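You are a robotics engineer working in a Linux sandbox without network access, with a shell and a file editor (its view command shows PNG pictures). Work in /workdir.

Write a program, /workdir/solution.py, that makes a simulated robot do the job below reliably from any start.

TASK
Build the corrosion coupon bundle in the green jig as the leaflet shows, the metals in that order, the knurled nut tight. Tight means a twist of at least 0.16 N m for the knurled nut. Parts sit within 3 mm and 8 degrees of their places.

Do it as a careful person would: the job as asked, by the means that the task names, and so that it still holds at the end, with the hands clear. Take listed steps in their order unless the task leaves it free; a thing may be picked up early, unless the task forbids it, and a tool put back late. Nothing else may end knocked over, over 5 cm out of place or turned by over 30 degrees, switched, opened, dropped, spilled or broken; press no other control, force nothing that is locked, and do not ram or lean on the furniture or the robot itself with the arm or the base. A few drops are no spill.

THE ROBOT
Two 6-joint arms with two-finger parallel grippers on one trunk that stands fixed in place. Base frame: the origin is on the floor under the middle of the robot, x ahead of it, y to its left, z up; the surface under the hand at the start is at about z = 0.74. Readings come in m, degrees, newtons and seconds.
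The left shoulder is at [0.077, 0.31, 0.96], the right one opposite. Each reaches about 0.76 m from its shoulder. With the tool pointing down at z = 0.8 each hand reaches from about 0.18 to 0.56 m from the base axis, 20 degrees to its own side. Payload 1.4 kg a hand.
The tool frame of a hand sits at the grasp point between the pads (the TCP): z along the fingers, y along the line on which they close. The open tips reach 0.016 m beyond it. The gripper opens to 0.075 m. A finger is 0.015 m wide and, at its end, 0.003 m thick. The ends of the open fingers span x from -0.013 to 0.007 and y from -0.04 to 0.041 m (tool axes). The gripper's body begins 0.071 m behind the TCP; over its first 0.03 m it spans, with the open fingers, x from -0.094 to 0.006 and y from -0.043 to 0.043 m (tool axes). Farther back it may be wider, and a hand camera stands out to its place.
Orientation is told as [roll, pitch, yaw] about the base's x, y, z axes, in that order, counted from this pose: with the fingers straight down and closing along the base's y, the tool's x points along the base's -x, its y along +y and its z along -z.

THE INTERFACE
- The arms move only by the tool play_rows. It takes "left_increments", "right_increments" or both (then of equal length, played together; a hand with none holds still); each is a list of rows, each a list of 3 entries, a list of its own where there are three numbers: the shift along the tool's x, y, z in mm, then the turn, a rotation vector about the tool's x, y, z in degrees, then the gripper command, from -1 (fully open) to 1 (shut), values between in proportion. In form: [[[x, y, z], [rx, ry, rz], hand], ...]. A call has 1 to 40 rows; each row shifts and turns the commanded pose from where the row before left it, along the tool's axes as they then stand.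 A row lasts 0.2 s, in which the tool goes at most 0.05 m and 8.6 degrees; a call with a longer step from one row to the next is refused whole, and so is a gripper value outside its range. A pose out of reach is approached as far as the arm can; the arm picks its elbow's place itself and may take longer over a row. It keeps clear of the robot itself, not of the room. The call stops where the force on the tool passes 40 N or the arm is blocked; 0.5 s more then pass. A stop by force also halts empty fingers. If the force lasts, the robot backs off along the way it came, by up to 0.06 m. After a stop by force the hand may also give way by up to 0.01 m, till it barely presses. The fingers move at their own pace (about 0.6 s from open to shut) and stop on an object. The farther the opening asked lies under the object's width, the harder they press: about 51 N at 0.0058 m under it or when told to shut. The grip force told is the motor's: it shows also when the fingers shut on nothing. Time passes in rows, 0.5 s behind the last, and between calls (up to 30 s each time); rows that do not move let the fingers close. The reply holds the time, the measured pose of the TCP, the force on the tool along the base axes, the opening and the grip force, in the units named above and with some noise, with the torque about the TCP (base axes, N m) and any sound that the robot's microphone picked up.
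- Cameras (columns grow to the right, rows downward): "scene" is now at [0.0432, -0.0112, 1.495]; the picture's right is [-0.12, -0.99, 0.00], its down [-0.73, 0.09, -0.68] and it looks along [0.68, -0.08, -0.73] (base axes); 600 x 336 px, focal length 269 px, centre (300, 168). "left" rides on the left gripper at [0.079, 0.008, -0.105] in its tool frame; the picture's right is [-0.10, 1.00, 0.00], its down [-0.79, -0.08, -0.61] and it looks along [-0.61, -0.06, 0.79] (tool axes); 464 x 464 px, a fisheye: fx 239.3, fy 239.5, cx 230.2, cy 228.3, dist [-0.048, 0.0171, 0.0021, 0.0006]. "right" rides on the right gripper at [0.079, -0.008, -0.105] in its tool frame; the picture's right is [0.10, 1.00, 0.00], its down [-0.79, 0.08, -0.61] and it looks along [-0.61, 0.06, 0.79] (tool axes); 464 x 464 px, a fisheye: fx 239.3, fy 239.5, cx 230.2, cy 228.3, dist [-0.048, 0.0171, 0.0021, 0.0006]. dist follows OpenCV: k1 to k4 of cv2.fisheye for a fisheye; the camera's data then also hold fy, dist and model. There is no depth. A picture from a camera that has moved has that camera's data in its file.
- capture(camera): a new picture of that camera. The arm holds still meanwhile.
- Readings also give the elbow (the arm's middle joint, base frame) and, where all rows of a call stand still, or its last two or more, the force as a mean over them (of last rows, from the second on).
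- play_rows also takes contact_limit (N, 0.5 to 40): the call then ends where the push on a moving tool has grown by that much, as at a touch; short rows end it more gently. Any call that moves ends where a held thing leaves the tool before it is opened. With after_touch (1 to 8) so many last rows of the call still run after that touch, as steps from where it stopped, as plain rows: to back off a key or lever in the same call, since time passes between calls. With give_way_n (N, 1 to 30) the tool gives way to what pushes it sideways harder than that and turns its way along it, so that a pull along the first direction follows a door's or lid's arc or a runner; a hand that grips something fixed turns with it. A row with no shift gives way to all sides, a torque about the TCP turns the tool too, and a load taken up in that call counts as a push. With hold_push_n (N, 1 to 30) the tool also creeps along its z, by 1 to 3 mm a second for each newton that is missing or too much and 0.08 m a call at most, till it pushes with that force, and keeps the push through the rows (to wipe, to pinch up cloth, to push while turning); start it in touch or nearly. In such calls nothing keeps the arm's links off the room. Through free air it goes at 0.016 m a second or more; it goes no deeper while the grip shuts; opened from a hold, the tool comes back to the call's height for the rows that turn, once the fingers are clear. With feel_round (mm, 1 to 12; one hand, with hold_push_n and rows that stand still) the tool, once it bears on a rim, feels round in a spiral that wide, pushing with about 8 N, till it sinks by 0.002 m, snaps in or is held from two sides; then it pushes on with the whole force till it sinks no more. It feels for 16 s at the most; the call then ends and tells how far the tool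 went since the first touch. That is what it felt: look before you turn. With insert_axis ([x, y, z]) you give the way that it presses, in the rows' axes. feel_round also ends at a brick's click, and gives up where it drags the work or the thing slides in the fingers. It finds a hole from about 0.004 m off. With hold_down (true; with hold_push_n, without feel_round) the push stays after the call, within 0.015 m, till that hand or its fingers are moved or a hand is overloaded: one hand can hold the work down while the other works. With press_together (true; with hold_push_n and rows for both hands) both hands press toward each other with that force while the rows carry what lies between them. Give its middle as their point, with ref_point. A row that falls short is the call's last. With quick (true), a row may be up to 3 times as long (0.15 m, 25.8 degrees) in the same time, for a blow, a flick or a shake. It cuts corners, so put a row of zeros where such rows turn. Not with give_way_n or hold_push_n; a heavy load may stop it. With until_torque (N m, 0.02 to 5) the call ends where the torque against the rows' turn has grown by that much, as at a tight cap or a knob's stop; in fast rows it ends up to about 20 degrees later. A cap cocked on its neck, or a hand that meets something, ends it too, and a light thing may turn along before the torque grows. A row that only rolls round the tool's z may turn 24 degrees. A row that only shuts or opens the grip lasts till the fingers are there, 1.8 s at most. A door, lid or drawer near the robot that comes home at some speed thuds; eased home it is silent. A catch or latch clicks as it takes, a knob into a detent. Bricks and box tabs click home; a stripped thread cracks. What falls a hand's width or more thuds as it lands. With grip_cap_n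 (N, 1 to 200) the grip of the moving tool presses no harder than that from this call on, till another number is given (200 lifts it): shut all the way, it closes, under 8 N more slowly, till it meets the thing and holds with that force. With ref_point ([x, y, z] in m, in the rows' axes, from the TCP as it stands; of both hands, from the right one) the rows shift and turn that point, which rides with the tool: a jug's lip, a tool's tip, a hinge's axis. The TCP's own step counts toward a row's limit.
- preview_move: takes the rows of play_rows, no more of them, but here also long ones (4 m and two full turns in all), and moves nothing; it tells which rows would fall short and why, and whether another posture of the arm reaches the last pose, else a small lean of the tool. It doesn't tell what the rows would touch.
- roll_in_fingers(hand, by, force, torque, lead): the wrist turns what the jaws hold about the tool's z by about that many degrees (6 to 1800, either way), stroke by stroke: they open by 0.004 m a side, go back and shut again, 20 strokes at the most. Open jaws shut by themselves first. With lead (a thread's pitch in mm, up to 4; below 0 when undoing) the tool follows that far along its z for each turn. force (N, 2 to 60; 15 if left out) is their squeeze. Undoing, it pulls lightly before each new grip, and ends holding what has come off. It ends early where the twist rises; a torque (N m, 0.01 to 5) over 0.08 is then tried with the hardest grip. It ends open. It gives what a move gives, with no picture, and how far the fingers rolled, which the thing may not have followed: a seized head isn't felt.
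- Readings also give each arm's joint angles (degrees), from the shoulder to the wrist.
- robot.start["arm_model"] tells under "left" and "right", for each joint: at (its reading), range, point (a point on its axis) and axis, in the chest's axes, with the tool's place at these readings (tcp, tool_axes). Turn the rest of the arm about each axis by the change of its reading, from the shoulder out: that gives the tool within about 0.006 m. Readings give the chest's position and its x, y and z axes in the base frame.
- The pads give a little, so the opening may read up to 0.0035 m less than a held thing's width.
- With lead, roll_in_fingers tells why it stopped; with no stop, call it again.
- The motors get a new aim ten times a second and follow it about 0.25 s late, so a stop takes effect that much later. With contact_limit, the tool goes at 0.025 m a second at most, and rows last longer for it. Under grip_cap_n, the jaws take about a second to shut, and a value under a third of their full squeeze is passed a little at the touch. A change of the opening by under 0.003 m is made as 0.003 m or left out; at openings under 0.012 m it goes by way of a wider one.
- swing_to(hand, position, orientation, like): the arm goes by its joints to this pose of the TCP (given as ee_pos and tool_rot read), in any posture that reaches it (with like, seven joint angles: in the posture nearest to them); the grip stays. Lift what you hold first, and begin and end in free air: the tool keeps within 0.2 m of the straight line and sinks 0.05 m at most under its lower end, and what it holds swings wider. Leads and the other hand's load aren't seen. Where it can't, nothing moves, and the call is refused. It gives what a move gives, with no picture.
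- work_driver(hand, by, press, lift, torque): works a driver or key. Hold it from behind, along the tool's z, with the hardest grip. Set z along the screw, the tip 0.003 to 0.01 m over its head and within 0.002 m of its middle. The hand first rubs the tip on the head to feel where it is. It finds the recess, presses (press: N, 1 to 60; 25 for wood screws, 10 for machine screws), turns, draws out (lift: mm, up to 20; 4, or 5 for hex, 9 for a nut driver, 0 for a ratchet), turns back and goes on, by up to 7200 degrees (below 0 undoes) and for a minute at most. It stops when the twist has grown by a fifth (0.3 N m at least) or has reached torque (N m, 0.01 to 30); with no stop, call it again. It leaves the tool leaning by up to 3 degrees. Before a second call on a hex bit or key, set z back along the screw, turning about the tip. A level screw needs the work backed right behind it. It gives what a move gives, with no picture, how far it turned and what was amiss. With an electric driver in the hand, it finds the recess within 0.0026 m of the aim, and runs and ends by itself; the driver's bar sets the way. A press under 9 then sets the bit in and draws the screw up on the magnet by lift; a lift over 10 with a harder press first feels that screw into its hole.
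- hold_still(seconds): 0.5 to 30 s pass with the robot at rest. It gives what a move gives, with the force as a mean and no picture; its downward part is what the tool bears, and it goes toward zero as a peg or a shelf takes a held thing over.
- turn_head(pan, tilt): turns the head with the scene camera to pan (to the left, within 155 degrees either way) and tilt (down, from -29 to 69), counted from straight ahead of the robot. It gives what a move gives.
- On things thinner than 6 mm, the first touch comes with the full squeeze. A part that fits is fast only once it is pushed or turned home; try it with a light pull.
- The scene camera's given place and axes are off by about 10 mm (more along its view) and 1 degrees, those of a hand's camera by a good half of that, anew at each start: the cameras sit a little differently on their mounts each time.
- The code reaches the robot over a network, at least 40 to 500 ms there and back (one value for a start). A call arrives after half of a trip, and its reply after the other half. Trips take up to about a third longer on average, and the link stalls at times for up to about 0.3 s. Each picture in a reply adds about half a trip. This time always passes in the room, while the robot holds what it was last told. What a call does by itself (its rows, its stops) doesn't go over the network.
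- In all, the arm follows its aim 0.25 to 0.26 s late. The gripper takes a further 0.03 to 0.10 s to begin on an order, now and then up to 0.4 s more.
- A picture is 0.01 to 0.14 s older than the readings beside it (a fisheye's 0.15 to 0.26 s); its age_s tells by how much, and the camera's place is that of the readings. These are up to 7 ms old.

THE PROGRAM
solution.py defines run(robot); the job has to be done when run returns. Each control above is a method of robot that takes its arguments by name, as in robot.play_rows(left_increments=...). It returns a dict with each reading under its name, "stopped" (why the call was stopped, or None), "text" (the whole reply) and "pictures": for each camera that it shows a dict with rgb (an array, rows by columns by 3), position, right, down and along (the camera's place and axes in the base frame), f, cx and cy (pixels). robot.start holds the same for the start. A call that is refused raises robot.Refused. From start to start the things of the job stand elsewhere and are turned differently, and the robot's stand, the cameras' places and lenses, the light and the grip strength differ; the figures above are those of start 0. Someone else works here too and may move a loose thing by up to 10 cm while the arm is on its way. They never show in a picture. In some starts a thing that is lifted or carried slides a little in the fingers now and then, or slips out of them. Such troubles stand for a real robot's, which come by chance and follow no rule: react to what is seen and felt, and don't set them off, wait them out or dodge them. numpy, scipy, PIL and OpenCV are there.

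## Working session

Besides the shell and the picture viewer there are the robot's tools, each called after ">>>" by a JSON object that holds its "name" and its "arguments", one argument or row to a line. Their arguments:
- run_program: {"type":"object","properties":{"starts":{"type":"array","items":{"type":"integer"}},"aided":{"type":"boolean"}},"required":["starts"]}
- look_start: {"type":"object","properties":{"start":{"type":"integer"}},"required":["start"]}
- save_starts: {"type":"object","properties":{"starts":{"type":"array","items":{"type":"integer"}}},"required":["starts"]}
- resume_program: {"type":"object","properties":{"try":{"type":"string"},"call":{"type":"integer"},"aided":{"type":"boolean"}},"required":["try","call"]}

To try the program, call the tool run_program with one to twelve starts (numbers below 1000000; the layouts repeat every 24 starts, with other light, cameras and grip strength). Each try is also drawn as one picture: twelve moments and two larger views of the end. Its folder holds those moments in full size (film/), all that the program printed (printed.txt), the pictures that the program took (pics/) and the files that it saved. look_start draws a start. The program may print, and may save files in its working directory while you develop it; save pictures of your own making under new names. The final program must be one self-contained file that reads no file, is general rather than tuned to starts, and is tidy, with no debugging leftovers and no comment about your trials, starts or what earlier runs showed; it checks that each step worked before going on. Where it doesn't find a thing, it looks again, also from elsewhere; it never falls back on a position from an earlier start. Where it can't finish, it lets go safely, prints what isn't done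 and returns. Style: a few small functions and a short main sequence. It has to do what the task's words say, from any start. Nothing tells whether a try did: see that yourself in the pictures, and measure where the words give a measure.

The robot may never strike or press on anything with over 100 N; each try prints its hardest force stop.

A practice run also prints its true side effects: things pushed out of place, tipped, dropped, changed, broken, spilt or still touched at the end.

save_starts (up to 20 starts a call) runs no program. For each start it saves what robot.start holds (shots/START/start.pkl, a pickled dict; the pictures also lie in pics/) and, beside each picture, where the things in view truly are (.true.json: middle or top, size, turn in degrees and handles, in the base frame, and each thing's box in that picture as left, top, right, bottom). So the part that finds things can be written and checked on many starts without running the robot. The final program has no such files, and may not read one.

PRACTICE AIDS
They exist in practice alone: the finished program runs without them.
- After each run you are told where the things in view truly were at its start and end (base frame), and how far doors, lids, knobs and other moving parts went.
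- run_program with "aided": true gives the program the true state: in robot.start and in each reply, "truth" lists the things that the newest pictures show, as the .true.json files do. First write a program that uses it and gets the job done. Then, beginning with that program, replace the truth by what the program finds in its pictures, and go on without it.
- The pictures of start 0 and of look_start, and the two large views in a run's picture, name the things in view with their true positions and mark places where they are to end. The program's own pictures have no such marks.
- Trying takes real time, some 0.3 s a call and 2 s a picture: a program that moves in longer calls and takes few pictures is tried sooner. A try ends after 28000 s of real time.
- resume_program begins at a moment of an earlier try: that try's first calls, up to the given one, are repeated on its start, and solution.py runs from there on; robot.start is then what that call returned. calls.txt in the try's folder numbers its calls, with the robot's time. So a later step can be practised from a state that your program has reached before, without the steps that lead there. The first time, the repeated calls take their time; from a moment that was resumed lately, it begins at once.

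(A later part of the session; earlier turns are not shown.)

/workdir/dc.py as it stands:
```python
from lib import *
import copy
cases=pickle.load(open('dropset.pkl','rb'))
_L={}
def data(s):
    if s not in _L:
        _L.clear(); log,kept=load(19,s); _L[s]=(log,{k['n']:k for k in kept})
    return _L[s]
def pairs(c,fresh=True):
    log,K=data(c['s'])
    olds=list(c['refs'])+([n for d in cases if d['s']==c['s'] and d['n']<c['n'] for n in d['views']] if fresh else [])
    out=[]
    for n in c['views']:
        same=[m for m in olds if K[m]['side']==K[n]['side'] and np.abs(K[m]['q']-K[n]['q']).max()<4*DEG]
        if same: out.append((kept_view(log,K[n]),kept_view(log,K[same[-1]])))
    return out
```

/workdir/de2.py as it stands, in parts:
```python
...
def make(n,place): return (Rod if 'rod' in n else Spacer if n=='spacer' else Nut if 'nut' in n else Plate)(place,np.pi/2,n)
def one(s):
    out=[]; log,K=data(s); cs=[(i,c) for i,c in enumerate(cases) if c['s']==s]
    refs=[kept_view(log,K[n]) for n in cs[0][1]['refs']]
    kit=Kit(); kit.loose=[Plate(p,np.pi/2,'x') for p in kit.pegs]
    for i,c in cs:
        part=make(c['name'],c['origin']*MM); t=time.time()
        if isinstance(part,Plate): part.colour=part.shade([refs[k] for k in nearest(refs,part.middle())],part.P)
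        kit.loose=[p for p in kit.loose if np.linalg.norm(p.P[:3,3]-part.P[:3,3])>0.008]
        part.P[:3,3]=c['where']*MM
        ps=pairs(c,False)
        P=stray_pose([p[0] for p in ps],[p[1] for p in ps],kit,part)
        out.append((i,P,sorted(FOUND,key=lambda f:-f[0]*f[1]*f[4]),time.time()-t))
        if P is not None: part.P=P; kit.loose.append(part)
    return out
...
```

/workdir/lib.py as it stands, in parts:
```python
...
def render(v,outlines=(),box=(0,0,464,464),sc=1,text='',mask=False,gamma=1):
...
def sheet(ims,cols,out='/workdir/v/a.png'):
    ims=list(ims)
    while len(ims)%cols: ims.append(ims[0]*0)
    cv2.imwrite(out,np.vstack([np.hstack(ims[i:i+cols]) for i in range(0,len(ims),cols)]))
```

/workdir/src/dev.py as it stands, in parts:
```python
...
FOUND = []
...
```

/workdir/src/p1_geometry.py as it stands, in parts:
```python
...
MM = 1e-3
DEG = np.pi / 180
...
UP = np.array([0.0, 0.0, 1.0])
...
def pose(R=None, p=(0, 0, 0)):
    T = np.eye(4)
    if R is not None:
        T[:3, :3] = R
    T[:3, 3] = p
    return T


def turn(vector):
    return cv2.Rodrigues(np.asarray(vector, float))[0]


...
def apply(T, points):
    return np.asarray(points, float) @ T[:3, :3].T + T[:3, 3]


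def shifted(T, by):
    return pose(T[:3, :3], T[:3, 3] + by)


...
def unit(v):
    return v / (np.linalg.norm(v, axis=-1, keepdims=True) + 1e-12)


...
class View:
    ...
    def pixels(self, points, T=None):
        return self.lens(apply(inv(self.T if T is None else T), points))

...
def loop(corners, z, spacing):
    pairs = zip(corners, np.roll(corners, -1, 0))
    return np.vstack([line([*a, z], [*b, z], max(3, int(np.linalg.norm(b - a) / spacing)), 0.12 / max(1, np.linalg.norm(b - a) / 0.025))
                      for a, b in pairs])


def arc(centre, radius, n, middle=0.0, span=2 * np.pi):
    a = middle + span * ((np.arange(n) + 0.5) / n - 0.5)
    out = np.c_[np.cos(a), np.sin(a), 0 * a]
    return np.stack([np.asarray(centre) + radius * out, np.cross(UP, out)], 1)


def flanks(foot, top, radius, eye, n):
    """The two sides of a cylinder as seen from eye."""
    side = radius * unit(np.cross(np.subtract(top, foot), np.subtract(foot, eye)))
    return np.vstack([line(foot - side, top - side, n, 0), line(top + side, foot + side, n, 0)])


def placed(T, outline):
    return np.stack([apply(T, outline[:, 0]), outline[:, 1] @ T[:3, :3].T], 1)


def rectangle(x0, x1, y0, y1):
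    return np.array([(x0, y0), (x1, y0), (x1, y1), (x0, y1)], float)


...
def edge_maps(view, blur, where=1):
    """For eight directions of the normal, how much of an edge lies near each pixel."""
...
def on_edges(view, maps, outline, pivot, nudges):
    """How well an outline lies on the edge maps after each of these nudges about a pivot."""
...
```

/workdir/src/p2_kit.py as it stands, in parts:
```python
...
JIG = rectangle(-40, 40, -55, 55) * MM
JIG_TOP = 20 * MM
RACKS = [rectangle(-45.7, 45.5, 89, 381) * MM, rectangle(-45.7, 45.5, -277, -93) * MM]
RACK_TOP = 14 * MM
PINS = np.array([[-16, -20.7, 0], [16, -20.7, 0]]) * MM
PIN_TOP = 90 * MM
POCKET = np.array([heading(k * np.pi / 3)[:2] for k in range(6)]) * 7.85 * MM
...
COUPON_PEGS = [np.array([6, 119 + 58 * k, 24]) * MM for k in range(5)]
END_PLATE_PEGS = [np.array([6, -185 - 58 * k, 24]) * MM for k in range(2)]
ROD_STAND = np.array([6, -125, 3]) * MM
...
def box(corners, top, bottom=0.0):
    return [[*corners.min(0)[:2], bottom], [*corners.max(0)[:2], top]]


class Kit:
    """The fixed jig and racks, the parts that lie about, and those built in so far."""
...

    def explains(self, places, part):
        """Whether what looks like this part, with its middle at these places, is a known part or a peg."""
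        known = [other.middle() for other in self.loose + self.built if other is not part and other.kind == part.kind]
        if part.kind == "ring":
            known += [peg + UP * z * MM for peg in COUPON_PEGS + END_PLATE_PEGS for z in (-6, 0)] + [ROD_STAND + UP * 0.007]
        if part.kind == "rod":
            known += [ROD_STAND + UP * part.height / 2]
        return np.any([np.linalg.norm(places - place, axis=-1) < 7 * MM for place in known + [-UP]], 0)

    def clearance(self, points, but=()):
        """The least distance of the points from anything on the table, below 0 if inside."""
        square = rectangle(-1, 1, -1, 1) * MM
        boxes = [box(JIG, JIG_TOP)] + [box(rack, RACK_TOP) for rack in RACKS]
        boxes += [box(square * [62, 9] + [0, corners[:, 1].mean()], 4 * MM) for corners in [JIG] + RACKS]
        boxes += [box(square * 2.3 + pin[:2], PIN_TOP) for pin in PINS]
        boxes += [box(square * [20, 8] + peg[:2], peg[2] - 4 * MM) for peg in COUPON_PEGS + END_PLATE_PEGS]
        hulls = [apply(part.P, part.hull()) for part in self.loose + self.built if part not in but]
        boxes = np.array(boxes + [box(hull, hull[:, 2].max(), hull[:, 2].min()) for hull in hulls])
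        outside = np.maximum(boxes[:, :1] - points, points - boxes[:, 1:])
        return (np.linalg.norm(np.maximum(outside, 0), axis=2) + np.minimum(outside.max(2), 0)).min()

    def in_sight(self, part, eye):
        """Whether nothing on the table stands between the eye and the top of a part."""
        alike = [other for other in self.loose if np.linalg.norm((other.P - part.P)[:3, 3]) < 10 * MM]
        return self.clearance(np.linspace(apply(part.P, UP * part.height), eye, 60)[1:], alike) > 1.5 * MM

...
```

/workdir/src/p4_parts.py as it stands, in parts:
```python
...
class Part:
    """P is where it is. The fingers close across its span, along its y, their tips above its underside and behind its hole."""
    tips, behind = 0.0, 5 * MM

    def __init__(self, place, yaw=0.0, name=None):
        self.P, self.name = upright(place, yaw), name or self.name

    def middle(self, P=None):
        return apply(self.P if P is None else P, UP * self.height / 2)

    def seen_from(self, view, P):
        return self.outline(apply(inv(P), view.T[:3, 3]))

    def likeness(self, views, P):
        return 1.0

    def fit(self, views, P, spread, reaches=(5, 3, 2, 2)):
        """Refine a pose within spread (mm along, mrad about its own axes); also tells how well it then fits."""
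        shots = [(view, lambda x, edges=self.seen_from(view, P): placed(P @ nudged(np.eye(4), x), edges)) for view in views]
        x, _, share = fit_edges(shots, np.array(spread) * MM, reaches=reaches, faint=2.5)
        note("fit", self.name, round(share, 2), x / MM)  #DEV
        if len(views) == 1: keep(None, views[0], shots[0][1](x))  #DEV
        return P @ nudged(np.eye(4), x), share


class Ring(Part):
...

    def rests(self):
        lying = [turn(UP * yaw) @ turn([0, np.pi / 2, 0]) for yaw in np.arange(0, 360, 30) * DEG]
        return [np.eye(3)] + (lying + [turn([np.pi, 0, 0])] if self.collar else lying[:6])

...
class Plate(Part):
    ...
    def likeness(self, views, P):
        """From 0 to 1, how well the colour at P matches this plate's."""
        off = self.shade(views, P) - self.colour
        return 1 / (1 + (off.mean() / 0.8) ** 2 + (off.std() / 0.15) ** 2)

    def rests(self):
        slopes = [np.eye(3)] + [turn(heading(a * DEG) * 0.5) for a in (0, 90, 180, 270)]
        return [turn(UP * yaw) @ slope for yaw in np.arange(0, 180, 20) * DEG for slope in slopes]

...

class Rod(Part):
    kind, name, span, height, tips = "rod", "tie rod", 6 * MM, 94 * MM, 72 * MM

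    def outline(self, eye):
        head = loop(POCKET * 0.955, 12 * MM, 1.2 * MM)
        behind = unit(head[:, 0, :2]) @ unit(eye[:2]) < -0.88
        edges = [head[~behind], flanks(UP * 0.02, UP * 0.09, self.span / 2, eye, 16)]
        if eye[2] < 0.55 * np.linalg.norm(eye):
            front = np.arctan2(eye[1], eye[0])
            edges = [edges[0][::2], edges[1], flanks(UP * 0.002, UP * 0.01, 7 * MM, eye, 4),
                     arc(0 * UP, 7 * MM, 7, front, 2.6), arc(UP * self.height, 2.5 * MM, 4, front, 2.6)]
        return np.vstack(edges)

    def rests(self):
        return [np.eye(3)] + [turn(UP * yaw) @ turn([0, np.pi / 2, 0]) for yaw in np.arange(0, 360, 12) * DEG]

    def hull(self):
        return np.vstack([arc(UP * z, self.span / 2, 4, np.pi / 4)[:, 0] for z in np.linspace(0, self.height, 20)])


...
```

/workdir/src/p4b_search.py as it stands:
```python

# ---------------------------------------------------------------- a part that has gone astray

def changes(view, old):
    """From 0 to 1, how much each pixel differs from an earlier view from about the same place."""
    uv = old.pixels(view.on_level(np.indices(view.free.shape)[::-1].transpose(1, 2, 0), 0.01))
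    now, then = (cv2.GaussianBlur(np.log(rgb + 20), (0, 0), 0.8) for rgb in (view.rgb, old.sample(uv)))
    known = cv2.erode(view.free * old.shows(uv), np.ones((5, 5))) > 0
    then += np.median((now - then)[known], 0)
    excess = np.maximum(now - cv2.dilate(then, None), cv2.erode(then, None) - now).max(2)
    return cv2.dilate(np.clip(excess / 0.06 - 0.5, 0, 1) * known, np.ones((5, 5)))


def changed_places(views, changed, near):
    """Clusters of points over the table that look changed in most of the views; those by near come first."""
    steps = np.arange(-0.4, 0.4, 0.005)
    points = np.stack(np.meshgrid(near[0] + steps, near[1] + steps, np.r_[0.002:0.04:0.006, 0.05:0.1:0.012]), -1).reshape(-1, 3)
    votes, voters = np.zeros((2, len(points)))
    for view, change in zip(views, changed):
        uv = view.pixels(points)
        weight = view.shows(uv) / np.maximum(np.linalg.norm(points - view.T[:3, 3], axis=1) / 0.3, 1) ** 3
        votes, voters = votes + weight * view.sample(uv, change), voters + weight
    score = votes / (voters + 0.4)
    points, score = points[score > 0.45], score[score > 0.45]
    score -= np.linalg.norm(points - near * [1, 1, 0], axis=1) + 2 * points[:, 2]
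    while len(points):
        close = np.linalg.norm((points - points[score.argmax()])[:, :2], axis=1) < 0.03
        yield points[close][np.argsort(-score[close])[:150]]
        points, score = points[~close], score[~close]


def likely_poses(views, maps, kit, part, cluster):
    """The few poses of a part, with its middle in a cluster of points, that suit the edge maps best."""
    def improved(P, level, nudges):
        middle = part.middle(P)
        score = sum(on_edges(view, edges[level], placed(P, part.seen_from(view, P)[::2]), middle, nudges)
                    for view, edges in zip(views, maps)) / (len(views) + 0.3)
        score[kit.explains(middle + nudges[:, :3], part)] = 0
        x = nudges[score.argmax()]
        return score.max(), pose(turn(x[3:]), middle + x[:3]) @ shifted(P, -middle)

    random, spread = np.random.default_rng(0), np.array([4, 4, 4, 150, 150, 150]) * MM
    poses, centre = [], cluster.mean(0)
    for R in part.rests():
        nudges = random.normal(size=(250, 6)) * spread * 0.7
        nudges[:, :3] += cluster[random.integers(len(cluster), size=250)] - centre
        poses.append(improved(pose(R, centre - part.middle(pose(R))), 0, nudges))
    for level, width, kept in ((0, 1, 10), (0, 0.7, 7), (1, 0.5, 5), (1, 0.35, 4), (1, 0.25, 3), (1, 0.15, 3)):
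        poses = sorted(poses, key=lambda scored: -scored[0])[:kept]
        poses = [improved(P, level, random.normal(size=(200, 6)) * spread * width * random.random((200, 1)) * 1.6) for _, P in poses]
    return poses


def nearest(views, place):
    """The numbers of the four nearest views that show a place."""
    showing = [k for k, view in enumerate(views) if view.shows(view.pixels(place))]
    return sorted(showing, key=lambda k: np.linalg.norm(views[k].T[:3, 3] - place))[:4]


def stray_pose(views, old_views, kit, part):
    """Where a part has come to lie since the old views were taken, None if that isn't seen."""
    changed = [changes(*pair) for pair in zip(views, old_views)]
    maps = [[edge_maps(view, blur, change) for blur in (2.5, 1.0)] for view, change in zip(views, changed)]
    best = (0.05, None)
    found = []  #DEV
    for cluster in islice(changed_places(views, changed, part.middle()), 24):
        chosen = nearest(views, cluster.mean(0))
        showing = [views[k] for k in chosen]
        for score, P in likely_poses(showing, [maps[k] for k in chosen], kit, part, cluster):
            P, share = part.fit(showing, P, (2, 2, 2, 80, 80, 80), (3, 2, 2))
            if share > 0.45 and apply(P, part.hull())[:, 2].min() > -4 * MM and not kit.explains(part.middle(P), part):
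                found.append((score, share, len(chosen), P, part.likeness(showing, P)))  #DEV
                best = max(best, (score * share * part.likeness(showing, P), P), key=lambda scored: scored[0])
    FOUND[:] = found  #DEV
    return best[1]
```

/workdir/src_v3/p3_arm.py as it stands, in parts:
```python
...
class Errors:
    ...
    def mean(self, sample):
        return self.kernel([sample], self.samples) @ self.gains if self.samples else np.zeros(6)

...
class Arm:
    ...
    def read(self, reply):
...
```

View /workdir/v/b.png

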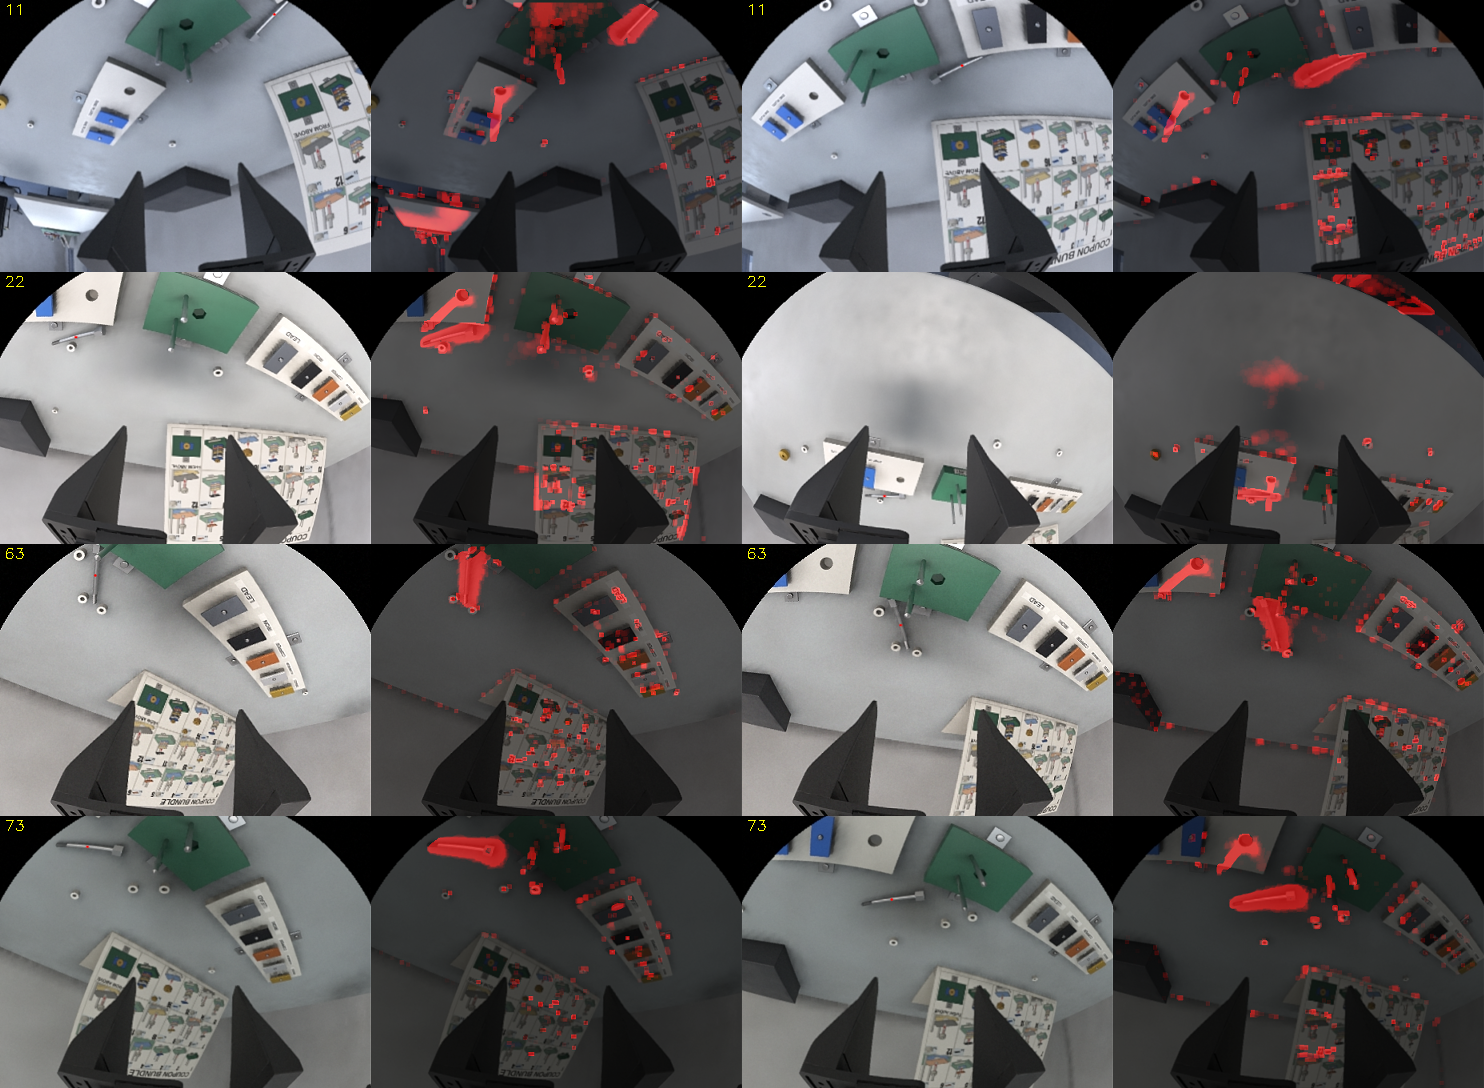

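```bash
cd /workdir && cat > ed.py <<'EOF'
def sub(f,a,b,n=1):
    f='/workdir/src/'+[x for x in __import__('os').listdir('/workdir/src') if x.startswith(f)][0]
    s=open(f).read(); assert s.count(a)>=1,(f,a)
    assert n==0 or s.count(a)==1,('many',f,a)
    open(f,'w').write(s.replace(a,b))
def between(f,a,b,new):
    f='/workdir/src/'+[x for x in __import__('os').listdir('/workdir/src') if x.startswith(f)][0]
    s=open(f).read(); i=s.index(a); j=len(s) if b is None else s.index(b,i+1)
    open(f,'w').write(s[:i]+new+s[j:])
EOF
python - <<'EOF'
from ed import *
sub('p4b','''    return cv2.dilate(np.clip(excess / 0.06 - 0.5, 0, 1) * known, np.ones((5, 5)))''','''    return cv2.dilate(cv2.erode(np.clip(excess / 0.06 - 0.5, 0, 1) * known, None), np.ones((7, 7)))''')
between('p4b','def stray_pose',None,'''def stray_pose(views, old_views, kit, part):
    """Where a part has come to lie since the old views were taken, None if that isn't seen."""
    changed = [changes(*pair) for pair in zip(views, old_views)]
    maps = [[edge_maps(view, blur, change) + 0.2 * cv2.GaussianBlur(change, (0, 0), blur) for blur in (2.5, 1.0)]
            for view, change in zip(views, changed)]
    best = (0.1, None)
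    found = []  #DEV
    for cluster in islice(changed_places(views, changed, part.middle()), 24):
        chosen = nearest(views, cluster.mean(0))
        showing = [views[k] for k in chosen]
        for score, P in likely_poses(showing, [maps[k] for k in chosen], kit, part, cluster):
            P, share = part.fit(showing, P, (2, 2, 2, 80, 80, 80), (3, 2, 2))
            hull = apply(P, part.hull())
            afloat = abs(min(kit.clearance(hull, [part]), hull[:, 2].min()))
            score *= part.likeness(showing, P) / (1 + (afloat / (5 * MM)) ** 4)
            if share > 0.4 and not kit.explains(part.middle(P), part):
                found.append((score, share, len(chosen), P, afloat / MM))  #DEV
                best = max(best, (score * share, P), key=lambda scored: scored[0])
    FOUND[:] = found  #DEV
    return best[1]
''')
between('p2','    def clearance(self','    def in_sight','''    def boxes(self, but):
        """The lower and upper corners of boxes round everything on the table but these parts."""
        square = rectangle(-1, 1, -1, 1) * MM
        boxes = [box(JIG, JIG_TOP)] + [box(rack, RACK_TOP) for rack in RACKS]
        boxes += [box(square * [62, 9] + [0, corners[:, 1].mean()], 4 * MM) for corners in [JIG] + RACKS]
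        boxes += [box(square * 2.3 + pin[:2], PIN_TOP) for pin in PINS]
        boxes += [box(square * half + peg[:2], peg[2] + top * MM) for peg in COUPON_PEGS + END_PLATE_PEGS for half, top in ((6, 0), (2, 5))]
        hulls = [apply(part.P, part.hull()) for part in self.loose + self.built if part not in but]
        boxes = np.array(boxes + [box(hull, hull[:, 2].max(), hull[:, 2].min()) for hull in hulls])
        return boxes[:, :1], boxes[:, 1:]

    def clearance(self, points, but=()):
        """The least distance of the points from anything on the table, below 0 if inside."""
        low, high = self.boxes(but)
        outside = np.maximum(low - points, points - high)
        return (np.linalg.norm(np.maximum(outside, 0), axis=2) + np.minimum(outside.max(2), 0)).min()

    def drop(self, points, but=()):
        """How far the points can sink before one meets the table or what is on it; below 0 if they are too low."""
        low, high = self.boxes(but)
        over = (np.maximum(low - points, points - high)[..., :2] < MM).all(2)
        return (points[:, 2] - (over * high[..., 2]).max(0)).min()

''')
EOF
sed -i 's/key=lambda f:-f\[0\]\*f\[1\]\*f\[4\]/key=lambda f:-f[0]*f[1]/' de2.py
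sed -i 's/        P=stray_pose(\(.*\))$/        P=stray_pose(\1)/' de2.py
export OMP_NUM_THREADS=1; time timeout 570 python de2.py | grep -E "tie ro|spacer|knurl| - |NONE" | cut -c1-130
```

```text
0 25 tie ro  0.32 0.61 2.09 n4 [  91. -103.   11.] t102 | next ['0.30 0.47 1.98'] | err (1, 101) 5s
1 25 spacer  0.55 0.94 0.22 n4 [ 68. -35.   4.] t0 | next ['0.39 0.83 0.16'] | err (1, 0) 3s
2 25 spacer  0.46 0.82 0.06 n4 [ 36. -52.  24.] t2 | next ['0.40 0.64 1.05'] | err (0, 0) 3s
3 25 spacer  0.50 0.93 1.22 n2 [-130.  -47.    6.] t3 | next ['0.38 0.80 2.66'] | err (2, 180) 4s
8 25 spacer  0.55 0.94 0.54 n4 [ 93. -65.   4.] t2 | next ['0.45 0.94 2.13'] | err None 4s
9 25 end pl - 0.04 0.74 2.93 n4 [  42. -118.   18.] t62 | next ['0.04 0.49 3.65'] | err None 10s
10 25 spacer  0.63 0.94 0.91 n4 [32. 49. 24.] t1 | next ['0.52 0.92 0.17'] | err None 4s
11 27 tie ro  0.20 0.51 0.10 n4 [38. 77. 35.] t45 | next ['0.07 0.50 6.31'] | err (37, 93) 5s
14 27 spacer  0.58 0.80 0.23 n4 [ 4. 29. 24.] t1 | next ['0.47 0.59 1.41'] | err (1, 0) 4s
16 27 iron c - 0.12 0.59 3.94 n4 [-9. 58. 41.] t35 | next ['0.04 0.80 8.99'] | err (45, 180) 10s
17 27 spacer  0.57 0.92 0.32 n3 [-90. 173.   5.] t4 | next ['0.36 0.77 2.01'] | err (1, 0) 4s
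18 27 knurle  0.59 0.98 0.88 n1 [-243. -284.    9.] t5 | next ['0.33 0.47 1.28'] | err (3, 0) 1s
20 27 spacer  0.58 0.86 0.10 n4 [-92. -51.   4.] t3 | next ['0.38 0.58 0.40'] | err (0, 0) 4s
21 27 spacer  0.41 0.81 0.20 n4 [ -21. -180.   18.] t0 | next ['0.37 0.56 1.64'] | err (0, 0) 4s
22 29 tie ro  0.30 0.55 1.94 n4 [  73. -144.    7.] t92 | next ['0.23 0.46 3.02'] | err (7, 93) 5s
23 29 spacer  0.54 0.88 0.01 n4 [56. 54.  4.] t3 | next ['0.33 0.67 3.66'] | err (1, 180) 3s
27 29 spacer  0.55 0.86 0.84 n4 [-77. 118.   8.] t2 | next ['0.39 0.53 0.96'] | err None 4s
31 29 spacer  0.46 0.70 2.03 n4 [  51. -119.   13.] t62 | next ['0.33 0.73 3.85'] | err None 4s
32 29 knurle  0.50 0.92 2.10 n2 [ 119. -408.    9.] t177 | next ['0.39 0.60 1.46'] | err None 3s
33 32 tie ro  0.30 0.62 2.48 n3 [ -66. -154.   10.] t100 | next ['0.22 0.48 1.00'] | err (5, 103) 4s
34 32 spacer  0.37 0.63 1.26 n4 [ 26. -64.   6.] t87 | next ['0.30 0.45 1.99'] | err (0, 90) 3s
37 32 knurle  0.22 0.61 3.19 n1 [ 27. -69.  15.] t114 | next ['0.08 0.82 6.86'] | err None 1s
40 32 spacer  0.46 0.91 0.04 n2 [ 36. 202.  23.] t69 | next ['0.48 0.81 0.17'] | err None 3s
42 32 spacer  0.45 0.56 1.28 n4 [  3. 225.  28.] t108 | next ['0.42 0.59 0.19'] | err None 4s
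44 34 tie ro  0.33 0.64 2.51 n4 [ 135. -126.    3.] t94 | next ['0.30 0.59 2.52'] | err (3, 93) 6s
45 34 spacer  0.53 0.96 0.68 n3 [-76.  66.   5.] t1 | next ['0.40 0.75 1.18'] | err None 3s
46 34 knurle  0.34 0.51 1.48 n4 [221. -44.  16.] t55 | next ['0.33 0.43 0.46'] | err None 5s
50 34 spacer  0.53 0.94 0.38 n4 [153. -74.   4.] t0 | next ['0.39 0.62 2.11'] | err None 4s
52 34 spacer  0.40 0.66 0.80 n3 [ -4. 443.   7.] t69 | next ['0.40 0.62 2.00'] | err None 3s
54 36 tie ro  0.24 0.42 0.94 n4 [  47. -122.   16.] t93 | next ['0.19 0.42 2.29'] | err (61, 0) 3s
55 36 spacer  0.47 0.95 0.43 n4 [-63. 269.   5.] t2 | next ['0.23 0.74 3.91'] | err (1, 180) 4s
57 36 spacer  0.51 0.88 0.76 n4 [146. -50.   3.] t2 | next ['0.40 0.80 0.30'] | err None 4s
61 36 spacer  0.49 0.92 0.39 n4 [-45. 126.  18.] t2 | next ['0.42 0.88 0.48'] | err None 5s
62 36 knurle  0.46 0.83 0.04 n4 [-3. -5. 27.] t179 | next ['0.31 0.64 0.44'] | err None 5s
63 39 tie ro  0.31 0.54 0.90 n4 [ 93. -10.   5.] t89 | next ['0.25 0.48 2.84'] | err (13, 93) 6s
64 39 spacer  0.58 0.93 0.06 n4 [53. 65.  4.] t1 | next ['0.25 0.65 3.91'] | err (1, 180) 3s
66 39 spacer  0.57 0.91 0.28 n3 [ -93. -267.    4.] t1 | next ['0.45 0.82 2.71'] | err None 3s
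68 39 spacer  0.45 0.89 0.18 n4 [ 26. -36.  24.] t1 | next ['0.42 0.57 1.65'] | err None 5s
71 39 spacer  0.39 0.66 0.61 n4 [ 22. -35.  36.] t89 | next ['0.45 0.53 0.79'] | err None 4s
72 39 spacer  0.34 0.62 1.39 n4 [  4. 228.  25.] t105 | next ['0.28 0.67 3.57'] | err None 5s
73 44 tie ro  0.33 0.55 2.35 n4 [ 92. -83.   3.] t93 | next ['0.09 0.50 6.23'] | err (2, 93) 6s
74 44 knurle  0.48 0.86 1.30 n3 [  50. -310.    6.] t4 | next ['0.23 0.66 4.16'] | err (1, 0) 4s
76 44 spacer  0.29 0.70 4.25 n4 [ 70. -47.   6.] t99 | next ['0.37 0.48 2.13'] | err None 4s
80 44 spacer  0.35 0.53 0.83 n4 [-10.  84.  31.] t112 | next ['0.28 0.67 4.06'] | err None 5s
82 44 spacer  0.38 0.75 0.81 n4 [ 53. 114.   3.] t1 | next ['0.44 0.57 1.14'] | err None 4s
83 44 spacer  0.32 0.95 4.42 n2 [-76. -12.   9.] t4 | next ['0.36 0.62 3.58'] | err None 4s
real	4m54.776s
user	9m18.571s
sys	0m4.481s
```

View /workdir/v/a.png

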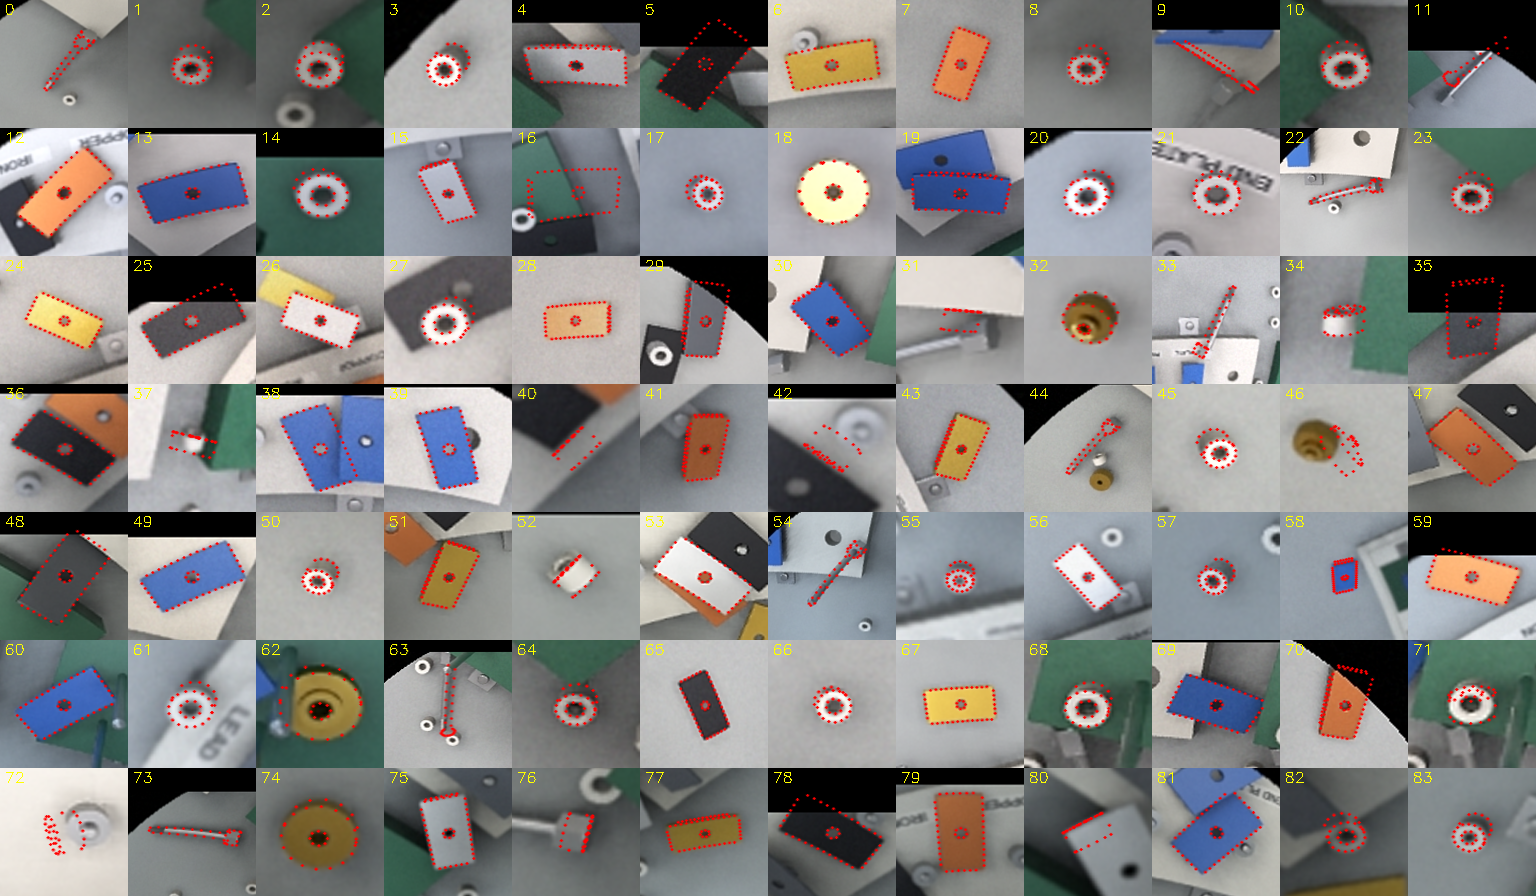

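```bash
cd /workdir && python - <<'EOF'
from ed import *
between('p4b','def likely_poses','def nearest','''def best_near(views, maps, part, P, spread, shifts=((0, 0, 0),), tries=400):
    """Of random poses round P (spread as in Part.fit) the one that suits the edge maps best, and its score."""
    nudges = RANDOM.normal(size=(tries, 2, 3)) * np.reshape(spread, (2, 3)) * MM * RANDOM.random((tries, 1, 1)) * 1.6
    nudges = (nudges @ P[:3, :3].T).reshape(tries, 6)
    nudges[:, :3] += RANDOM.choice(shifts, tries)
    middle = part.middle(P)
    scores = sum(on_edges(view, edges, placed(P, part.seen_from(view, P)[::2]), middle, nudges) for view, edges in zip(views, maps))
    x = nudges[scores.argmax()]
    return scores.max() / (len(views) + 0.3), pose(turn(x[3:]), middle + x[:3]) @ shifted(P, -middle)


def likely_poses(views, coarse, fine, kit, part, cluster):
    """The few poses of a part, about a cluster of points, that suit the edge maps best."""
    poses = []
    for R in part.rests():
        P = pose(R, -part.middle(pose(R)))
        shifts = np.maximum(cluster, [-np.inf, -np.inf, -apply(P, part.hull())[:, 2].min()])
        poses.append(best_near(views, coarse, part, shifted(P, shifts.mean(0)), part.leeway * 0.8, shifts - shifts.mean(0)))
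    for maps, width, kept in ((coarse, 1, 12), (coarse, 0.7, 9), (fine, 0.6, 7), (fine, 0.5, 6), (fine, 0.3, 4), (fine, 0.15, 3)):
        poses = sorted((scored for scored in poses if not kit.explains(part, scored[1])), key=lambda scored: -scored[0])[:kept]
        poses = [best_near(views, maps, part, P, part.leeway * width) for _, P in poses]
    return poses


''')
sub('p4b','''    maps = [[edge_maps(view, blur, change) + 0.2 * cv2.GaussianBlur(change, (0, 0), blur) for blur in (2.5, 1.0)]
            for view, change in zip(views, changed)]''','''    coarse, fine = ([edge_maps(view, blur, change) + 0.2 * cv2.GaussianBlur(change, (0, 0), blur)
                     for view, change in zip(views, changed)] for blur in (2.5, 1.0))''')
sub('p4b','''        showing = [views[k] for k in chosen]
        for score, P in likely_poses(showing, [maps[k] for k in chosen], kit, part, cluster):''','''        showing, *maps = ([column[k] for k in chosen] for column in (views, coarse, fine))
        for score, P in likely_poses(showing, *maps, kit, part, cluster):''')
sub('p4b','kit.explains(part.middle(P), part)','kit.explains(part, P)')
sub('p4b','''/ (1 + (afloat / (5 * MM)) ** 4)''','''/ min(1 + (afloat / (6 * MM)) ** 4, 2)''')
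sub('p4b','''that has gone astray

''','''that has gone astray

RANDOM = np.random.default_rng(0)


''')
between('p2','    def explains','    def boxes','''    def explains(self, part, P):
        """Whether what looks like this part at P is only another known part, a peg or the rod's stand."""
        known = [other.middle() for other in self.loose + self.built if other is not part and other.kind == part.kind]
        if part.kind == "ring":
            known += [peg - UP * z * MM for peg in COUPON_PEGS + END_PLATE_PEGS for z in (0, 6)] + [ROD_STAND + UP * 0.007]
        return any(np.linalg.norm(part.middle(P) - place) < 7 * MM for place in known)

''')
sub('p4_','''    tips, behind = 0.0, 5 * MM
''','''    tips, behind, leeway = 0.0, 5 * MM, np.array([4, 4, 4, 150, 150, 150])
''')
between('p4_','class Rod(Part)','    def rests(self):\n        return [np.eye(3)] + [turn(UP * yaw) @ turn([0, np.pi / 2, 0]) for yaw in np.arange(0, 360, 12)','''class Rod(Part):
    kind, name, span, height, tips = "rod", "tie rod", 6 * MM, 94 * MM, 72 * MM
    leeway = np.array([3, 3, 10, 80, 80, 0])

    def outline(self, eye):
        head = loop(POCKET * 0.955, 12 * MM, 1.2 * MM)
        behind = unit(head[:, 0, :2]) @ unit(eye[:2]) < -0.88
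        edges = [head[~behind], flanks(UP * 0.02, UP * 0.09, self.span / 2, eye, 16)]
        if eye[2] < 0.6 * np.linalg.norm(eye) + 0.02:
            front = np.arctan2(eye[1], eye[0])
            edges = [edges[1], flanks(UP * 0.002, UP * 0.01, 7 * MM, eye, 6), arc(UP * self.height, 2.5 * MM, 4, front, 2.6)]
            edges += [arc(UP * z, 7 * MM, 8, front, 2.4) for z in (0, 12 * MM)]
        return np.vstack(edges)

''')
sub('p4_','''        return np.vstack([arc(UP * z, self.span / 2, 4, np.pi / 4)[:, 0] for z in np.linspace(0, self.height, 20)])''','''        return np.vstack([arc(UP * z, self.span / 2 if z > 0.012 else 7 * MM, 4, np.pi / 4)[:, 0] for z in np.linspace(0, self.height, 20)])''')
EOF
cat > de3.py <<'EOF'
from de2 import *
def one(s):
    log,K=data(s); i,c=[(i,c) for i,c in enumerate(cases) if c['s']==s][0]
    kit=Kit(); kit.loose=[Plate(p,np.pi/2,'x') for p in kit.pegs]
    part=make(c['name'],c['where']*MM); ps=pairs(c,False); t=time.time()
    P=stray_pose([p[0] for p in ps],[p[1] for p in ps],kit,part)
    return i,P,sorted(FOUND,key=lambda f:-f[0]*f[1]),time.time()-t
from multiprocessing import Pool
cv2.setNumThreads(1)
with Pool(2) as p: R=p.map(one,sorted({c['s'] for c in cases}),1)
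ims=[]
for i,P,f,t in R:
    c=cases[i]; part=make(c['name'],(0,0,0)); tr=c['true']; tm=np.array(tr['centre'])-c['jig']
    print(i,[('%.2f %.2f e%d t%d y%d'%(g[0],g[1],np.linalg.norm(part.middle(g[3])-tm)/MM,np.degrees(np.arccos(g[3][2,2])),np.degrees(np.arctan2(g[3][1,2],g[3][0,2])))) for g in f[:4]],tr['tilt'],'%.0fs'%t)
    vs=[v for v,_ in pairs(c)]
    for k in (nearest(vs,tm)*2)[:3]:
        v=vs[k]; u=v.pixels(tm); h=60; Q=f[0][3]
        ims.append(cv2.resize(render(v,[v.pixels(placed(Q,part.seen_from(v,Q))[::2,0])],(u[0]-h,u[1]-h,u[0]+h,u[1]+h),2,str(i)),(240,240)))
sheet(ims,6)
EOF
export OMP_NUM_THREADS=1; time python de3.py
```

```text
0 ['0.32 0.61 e1 t103 y0', '0.32 0.62 e1 t103 y1', '0.33 0.61 e1 t103 y1', '0.32 0.61 e1 t103 y1'] 101 8s
11 ['0.27 0.47 e34 t61 y134', '0.26 0.47 e29 t67 y123', '0.23 0.51 e28 t112 y78', '0.21 0.50 e247 t62 y105'] 93 8s
22 ['0.34 0.57 e2 t91 y-69', '0.32 0.56 e2 t92 y-68', '0.28 0.64 e3 t94 y-67', '0.28 0.64 e3 t94 y-67'] 93 9s
33 ['0.31 0.63 e2 t102 y151', '0.32 0.60 e2 t103 y151', '0.31 0.61 e2 t102 y151', '0.31 0.60 e2 t102 y151'] 103 7s
44 ['0.36 0.70 e2 t93 y-9', '0.36 0.71 e2 t93 y-9', '0.35 0.71 e2 t93 y-9', '0.36 0.70 e2 t93 y-9'] 93 10s
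54 ['0.38 0.80 e0 t0 y119', '0.36 0.80 e0 t0 y106', '0.29 0.54 e8 t13 y147', '0.21 0.45 e61 t92 y-33'] 0 5s
63 ['0.24 0.44 e8 t94 y-146', '0.26 0.41 e22 t66 y-153', '0.16 0.61 e24 t81 y-153', '0.21 0.45 e18 t78 y-164'] 93 8s
73 ['0.38 0.61 e2 t92 y-59', '0.38 0.61 e2 t92 y-59', '0.38 0.61 e2 t92 y-59', '0.37 0.61 e2 t92 y-59'] 93 9s
real	0m35.345s
user	1m3.339s
sys	0m1.147s
```

View /workdir/v/a.png

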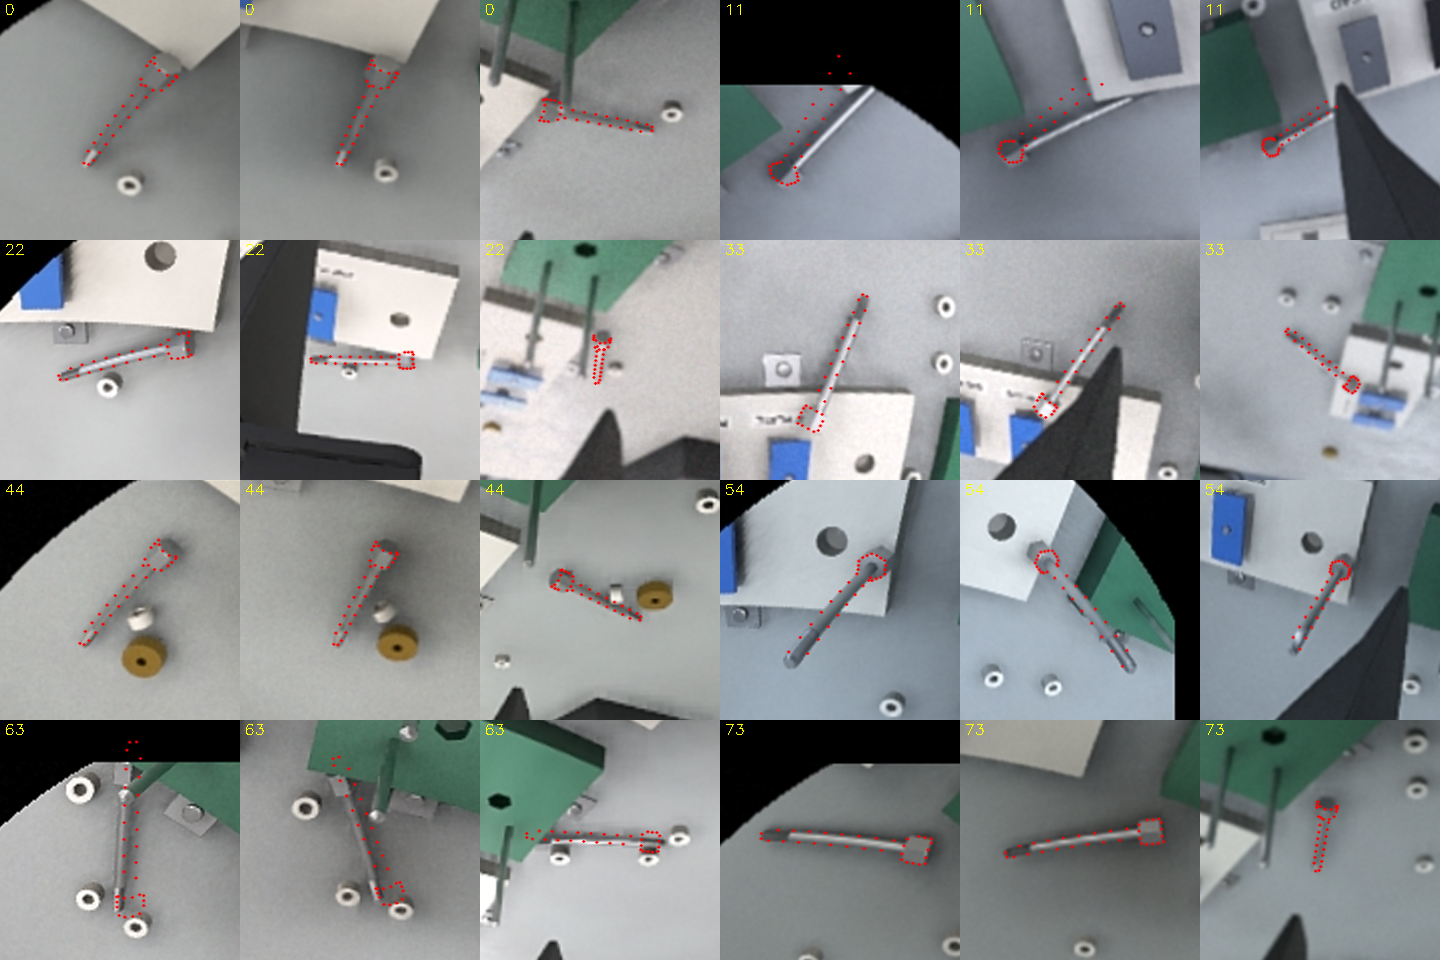

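```bash
cd /workdir && python - <<'EOF'
from ed import *
sub('p4_','''turn([0, np.pi / 2, 0]) for yaw in np.arange(0, 360, 12) * DEG]''','''turn([0, 93 * DEG, 0]) for yaw in np.arange(0, 360, 8) * DEG]''')
sub('p4_','[3, 3, 10, 80, 80, 0]','[1.5, 3, 10, 60, 50, 0]')
sub('p4b','((coarse, 1, 12), (coarse, 0.7, 9), (fine, 0.6, 7), (fine, 0.5, 6), (fine, 0.3, 4), (fine, 0.15, 3))','((coarse, 1, 20), (fine, 0.8, 16), (fine, 0.6, 12), (fine, 0.5, 8), (fine, 0.3, 5), (fine, 0.15, 3))')
sub('p4b','''    for R in part.rests():
        P = pose(R, -part.middle(pose(R)))
        shifts = np.maximum(cluster, [-np.inf, -np.inf, -apply(P, part.hull())[:, 2].min()])
''','''    for R in part.rests():
        P = pose(R, -part.middle(pose(R)))
        shifts = np.maximum(cluster, [-np.inf, -np.inf, -apply(P, part.hull())[:, 2].min()])
''')
sub('p4b','close = np.linalg.norm((points - points[score.argmax()])[:, :2], axis=1) < 0.03','close = np.linalg.norm((points - points[score.argmax()])[:, :2], axis=1) < 0.025')
EOF
export OMP_NUM_THREADS=1; time python de3.py | cut -c1-150
```

```text
0 ['0.33 0.62 e1 t103 y1', '0.32 0.61 e1 t103 y1', '0.32 0.61 e1 t103 y0', '0.32 0.60 e1 t103 y1'] 101 16s
11 ['0.23 0.57 e3 t93 y100', '0.21 0.59 e4 t86 y107', '0.23 0.47 e17 t87 y108', '0.19 0.57 e3 t87 y106'] 93 15s
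22 ['0.31 0.75 e2 t93 y-70', '0.31 0.69 e6 t93 y-70', '0.34 0.61 e1 t91 y-70', '0.34 0.60 e1 t92 y-69'] 93 13s
33 ['0.32 0.65 e2 t102 y151', '0.31 0.65 e2 t102 y151', '0.31 0.63 e2 t102 y151', '0.30 0.63 e2 t102 y151'] 103 10s
44 ['0.36 0.70 e2 t93 y-9', '0.36 0.70 e2 t93 y-9', '0.35 0.70 e2 t93 y-9', '0.35 0.70 e2 t93 y-9'] 93 13s
54 ['0.19 0.72 e11 t0 y-140', '0.28 0.49 e8 t10 y143', '0.21 0.45 e62 t96 y-33', '0.21 0.45 e62 t96 y-33'] 0 7s
63 ['0.29 0.51 e13 t84 y-152', '0.27 0.53 e12 t88 y-151', '0.24 0.57 e17 t102 y10', '0.26 0.51 e6 t95 y20'] 93 14s
73 ['0.38 0.66 e2 t93 y-58', '0.38 0.66 e2 t93 y-59', '0.37 0.66 e2 t93 y-58', '0.38 0.61 e2 t92 y-59'] 93 14s
real	0m55.159s
user	1m42.893s
sys	0m1.072s
```

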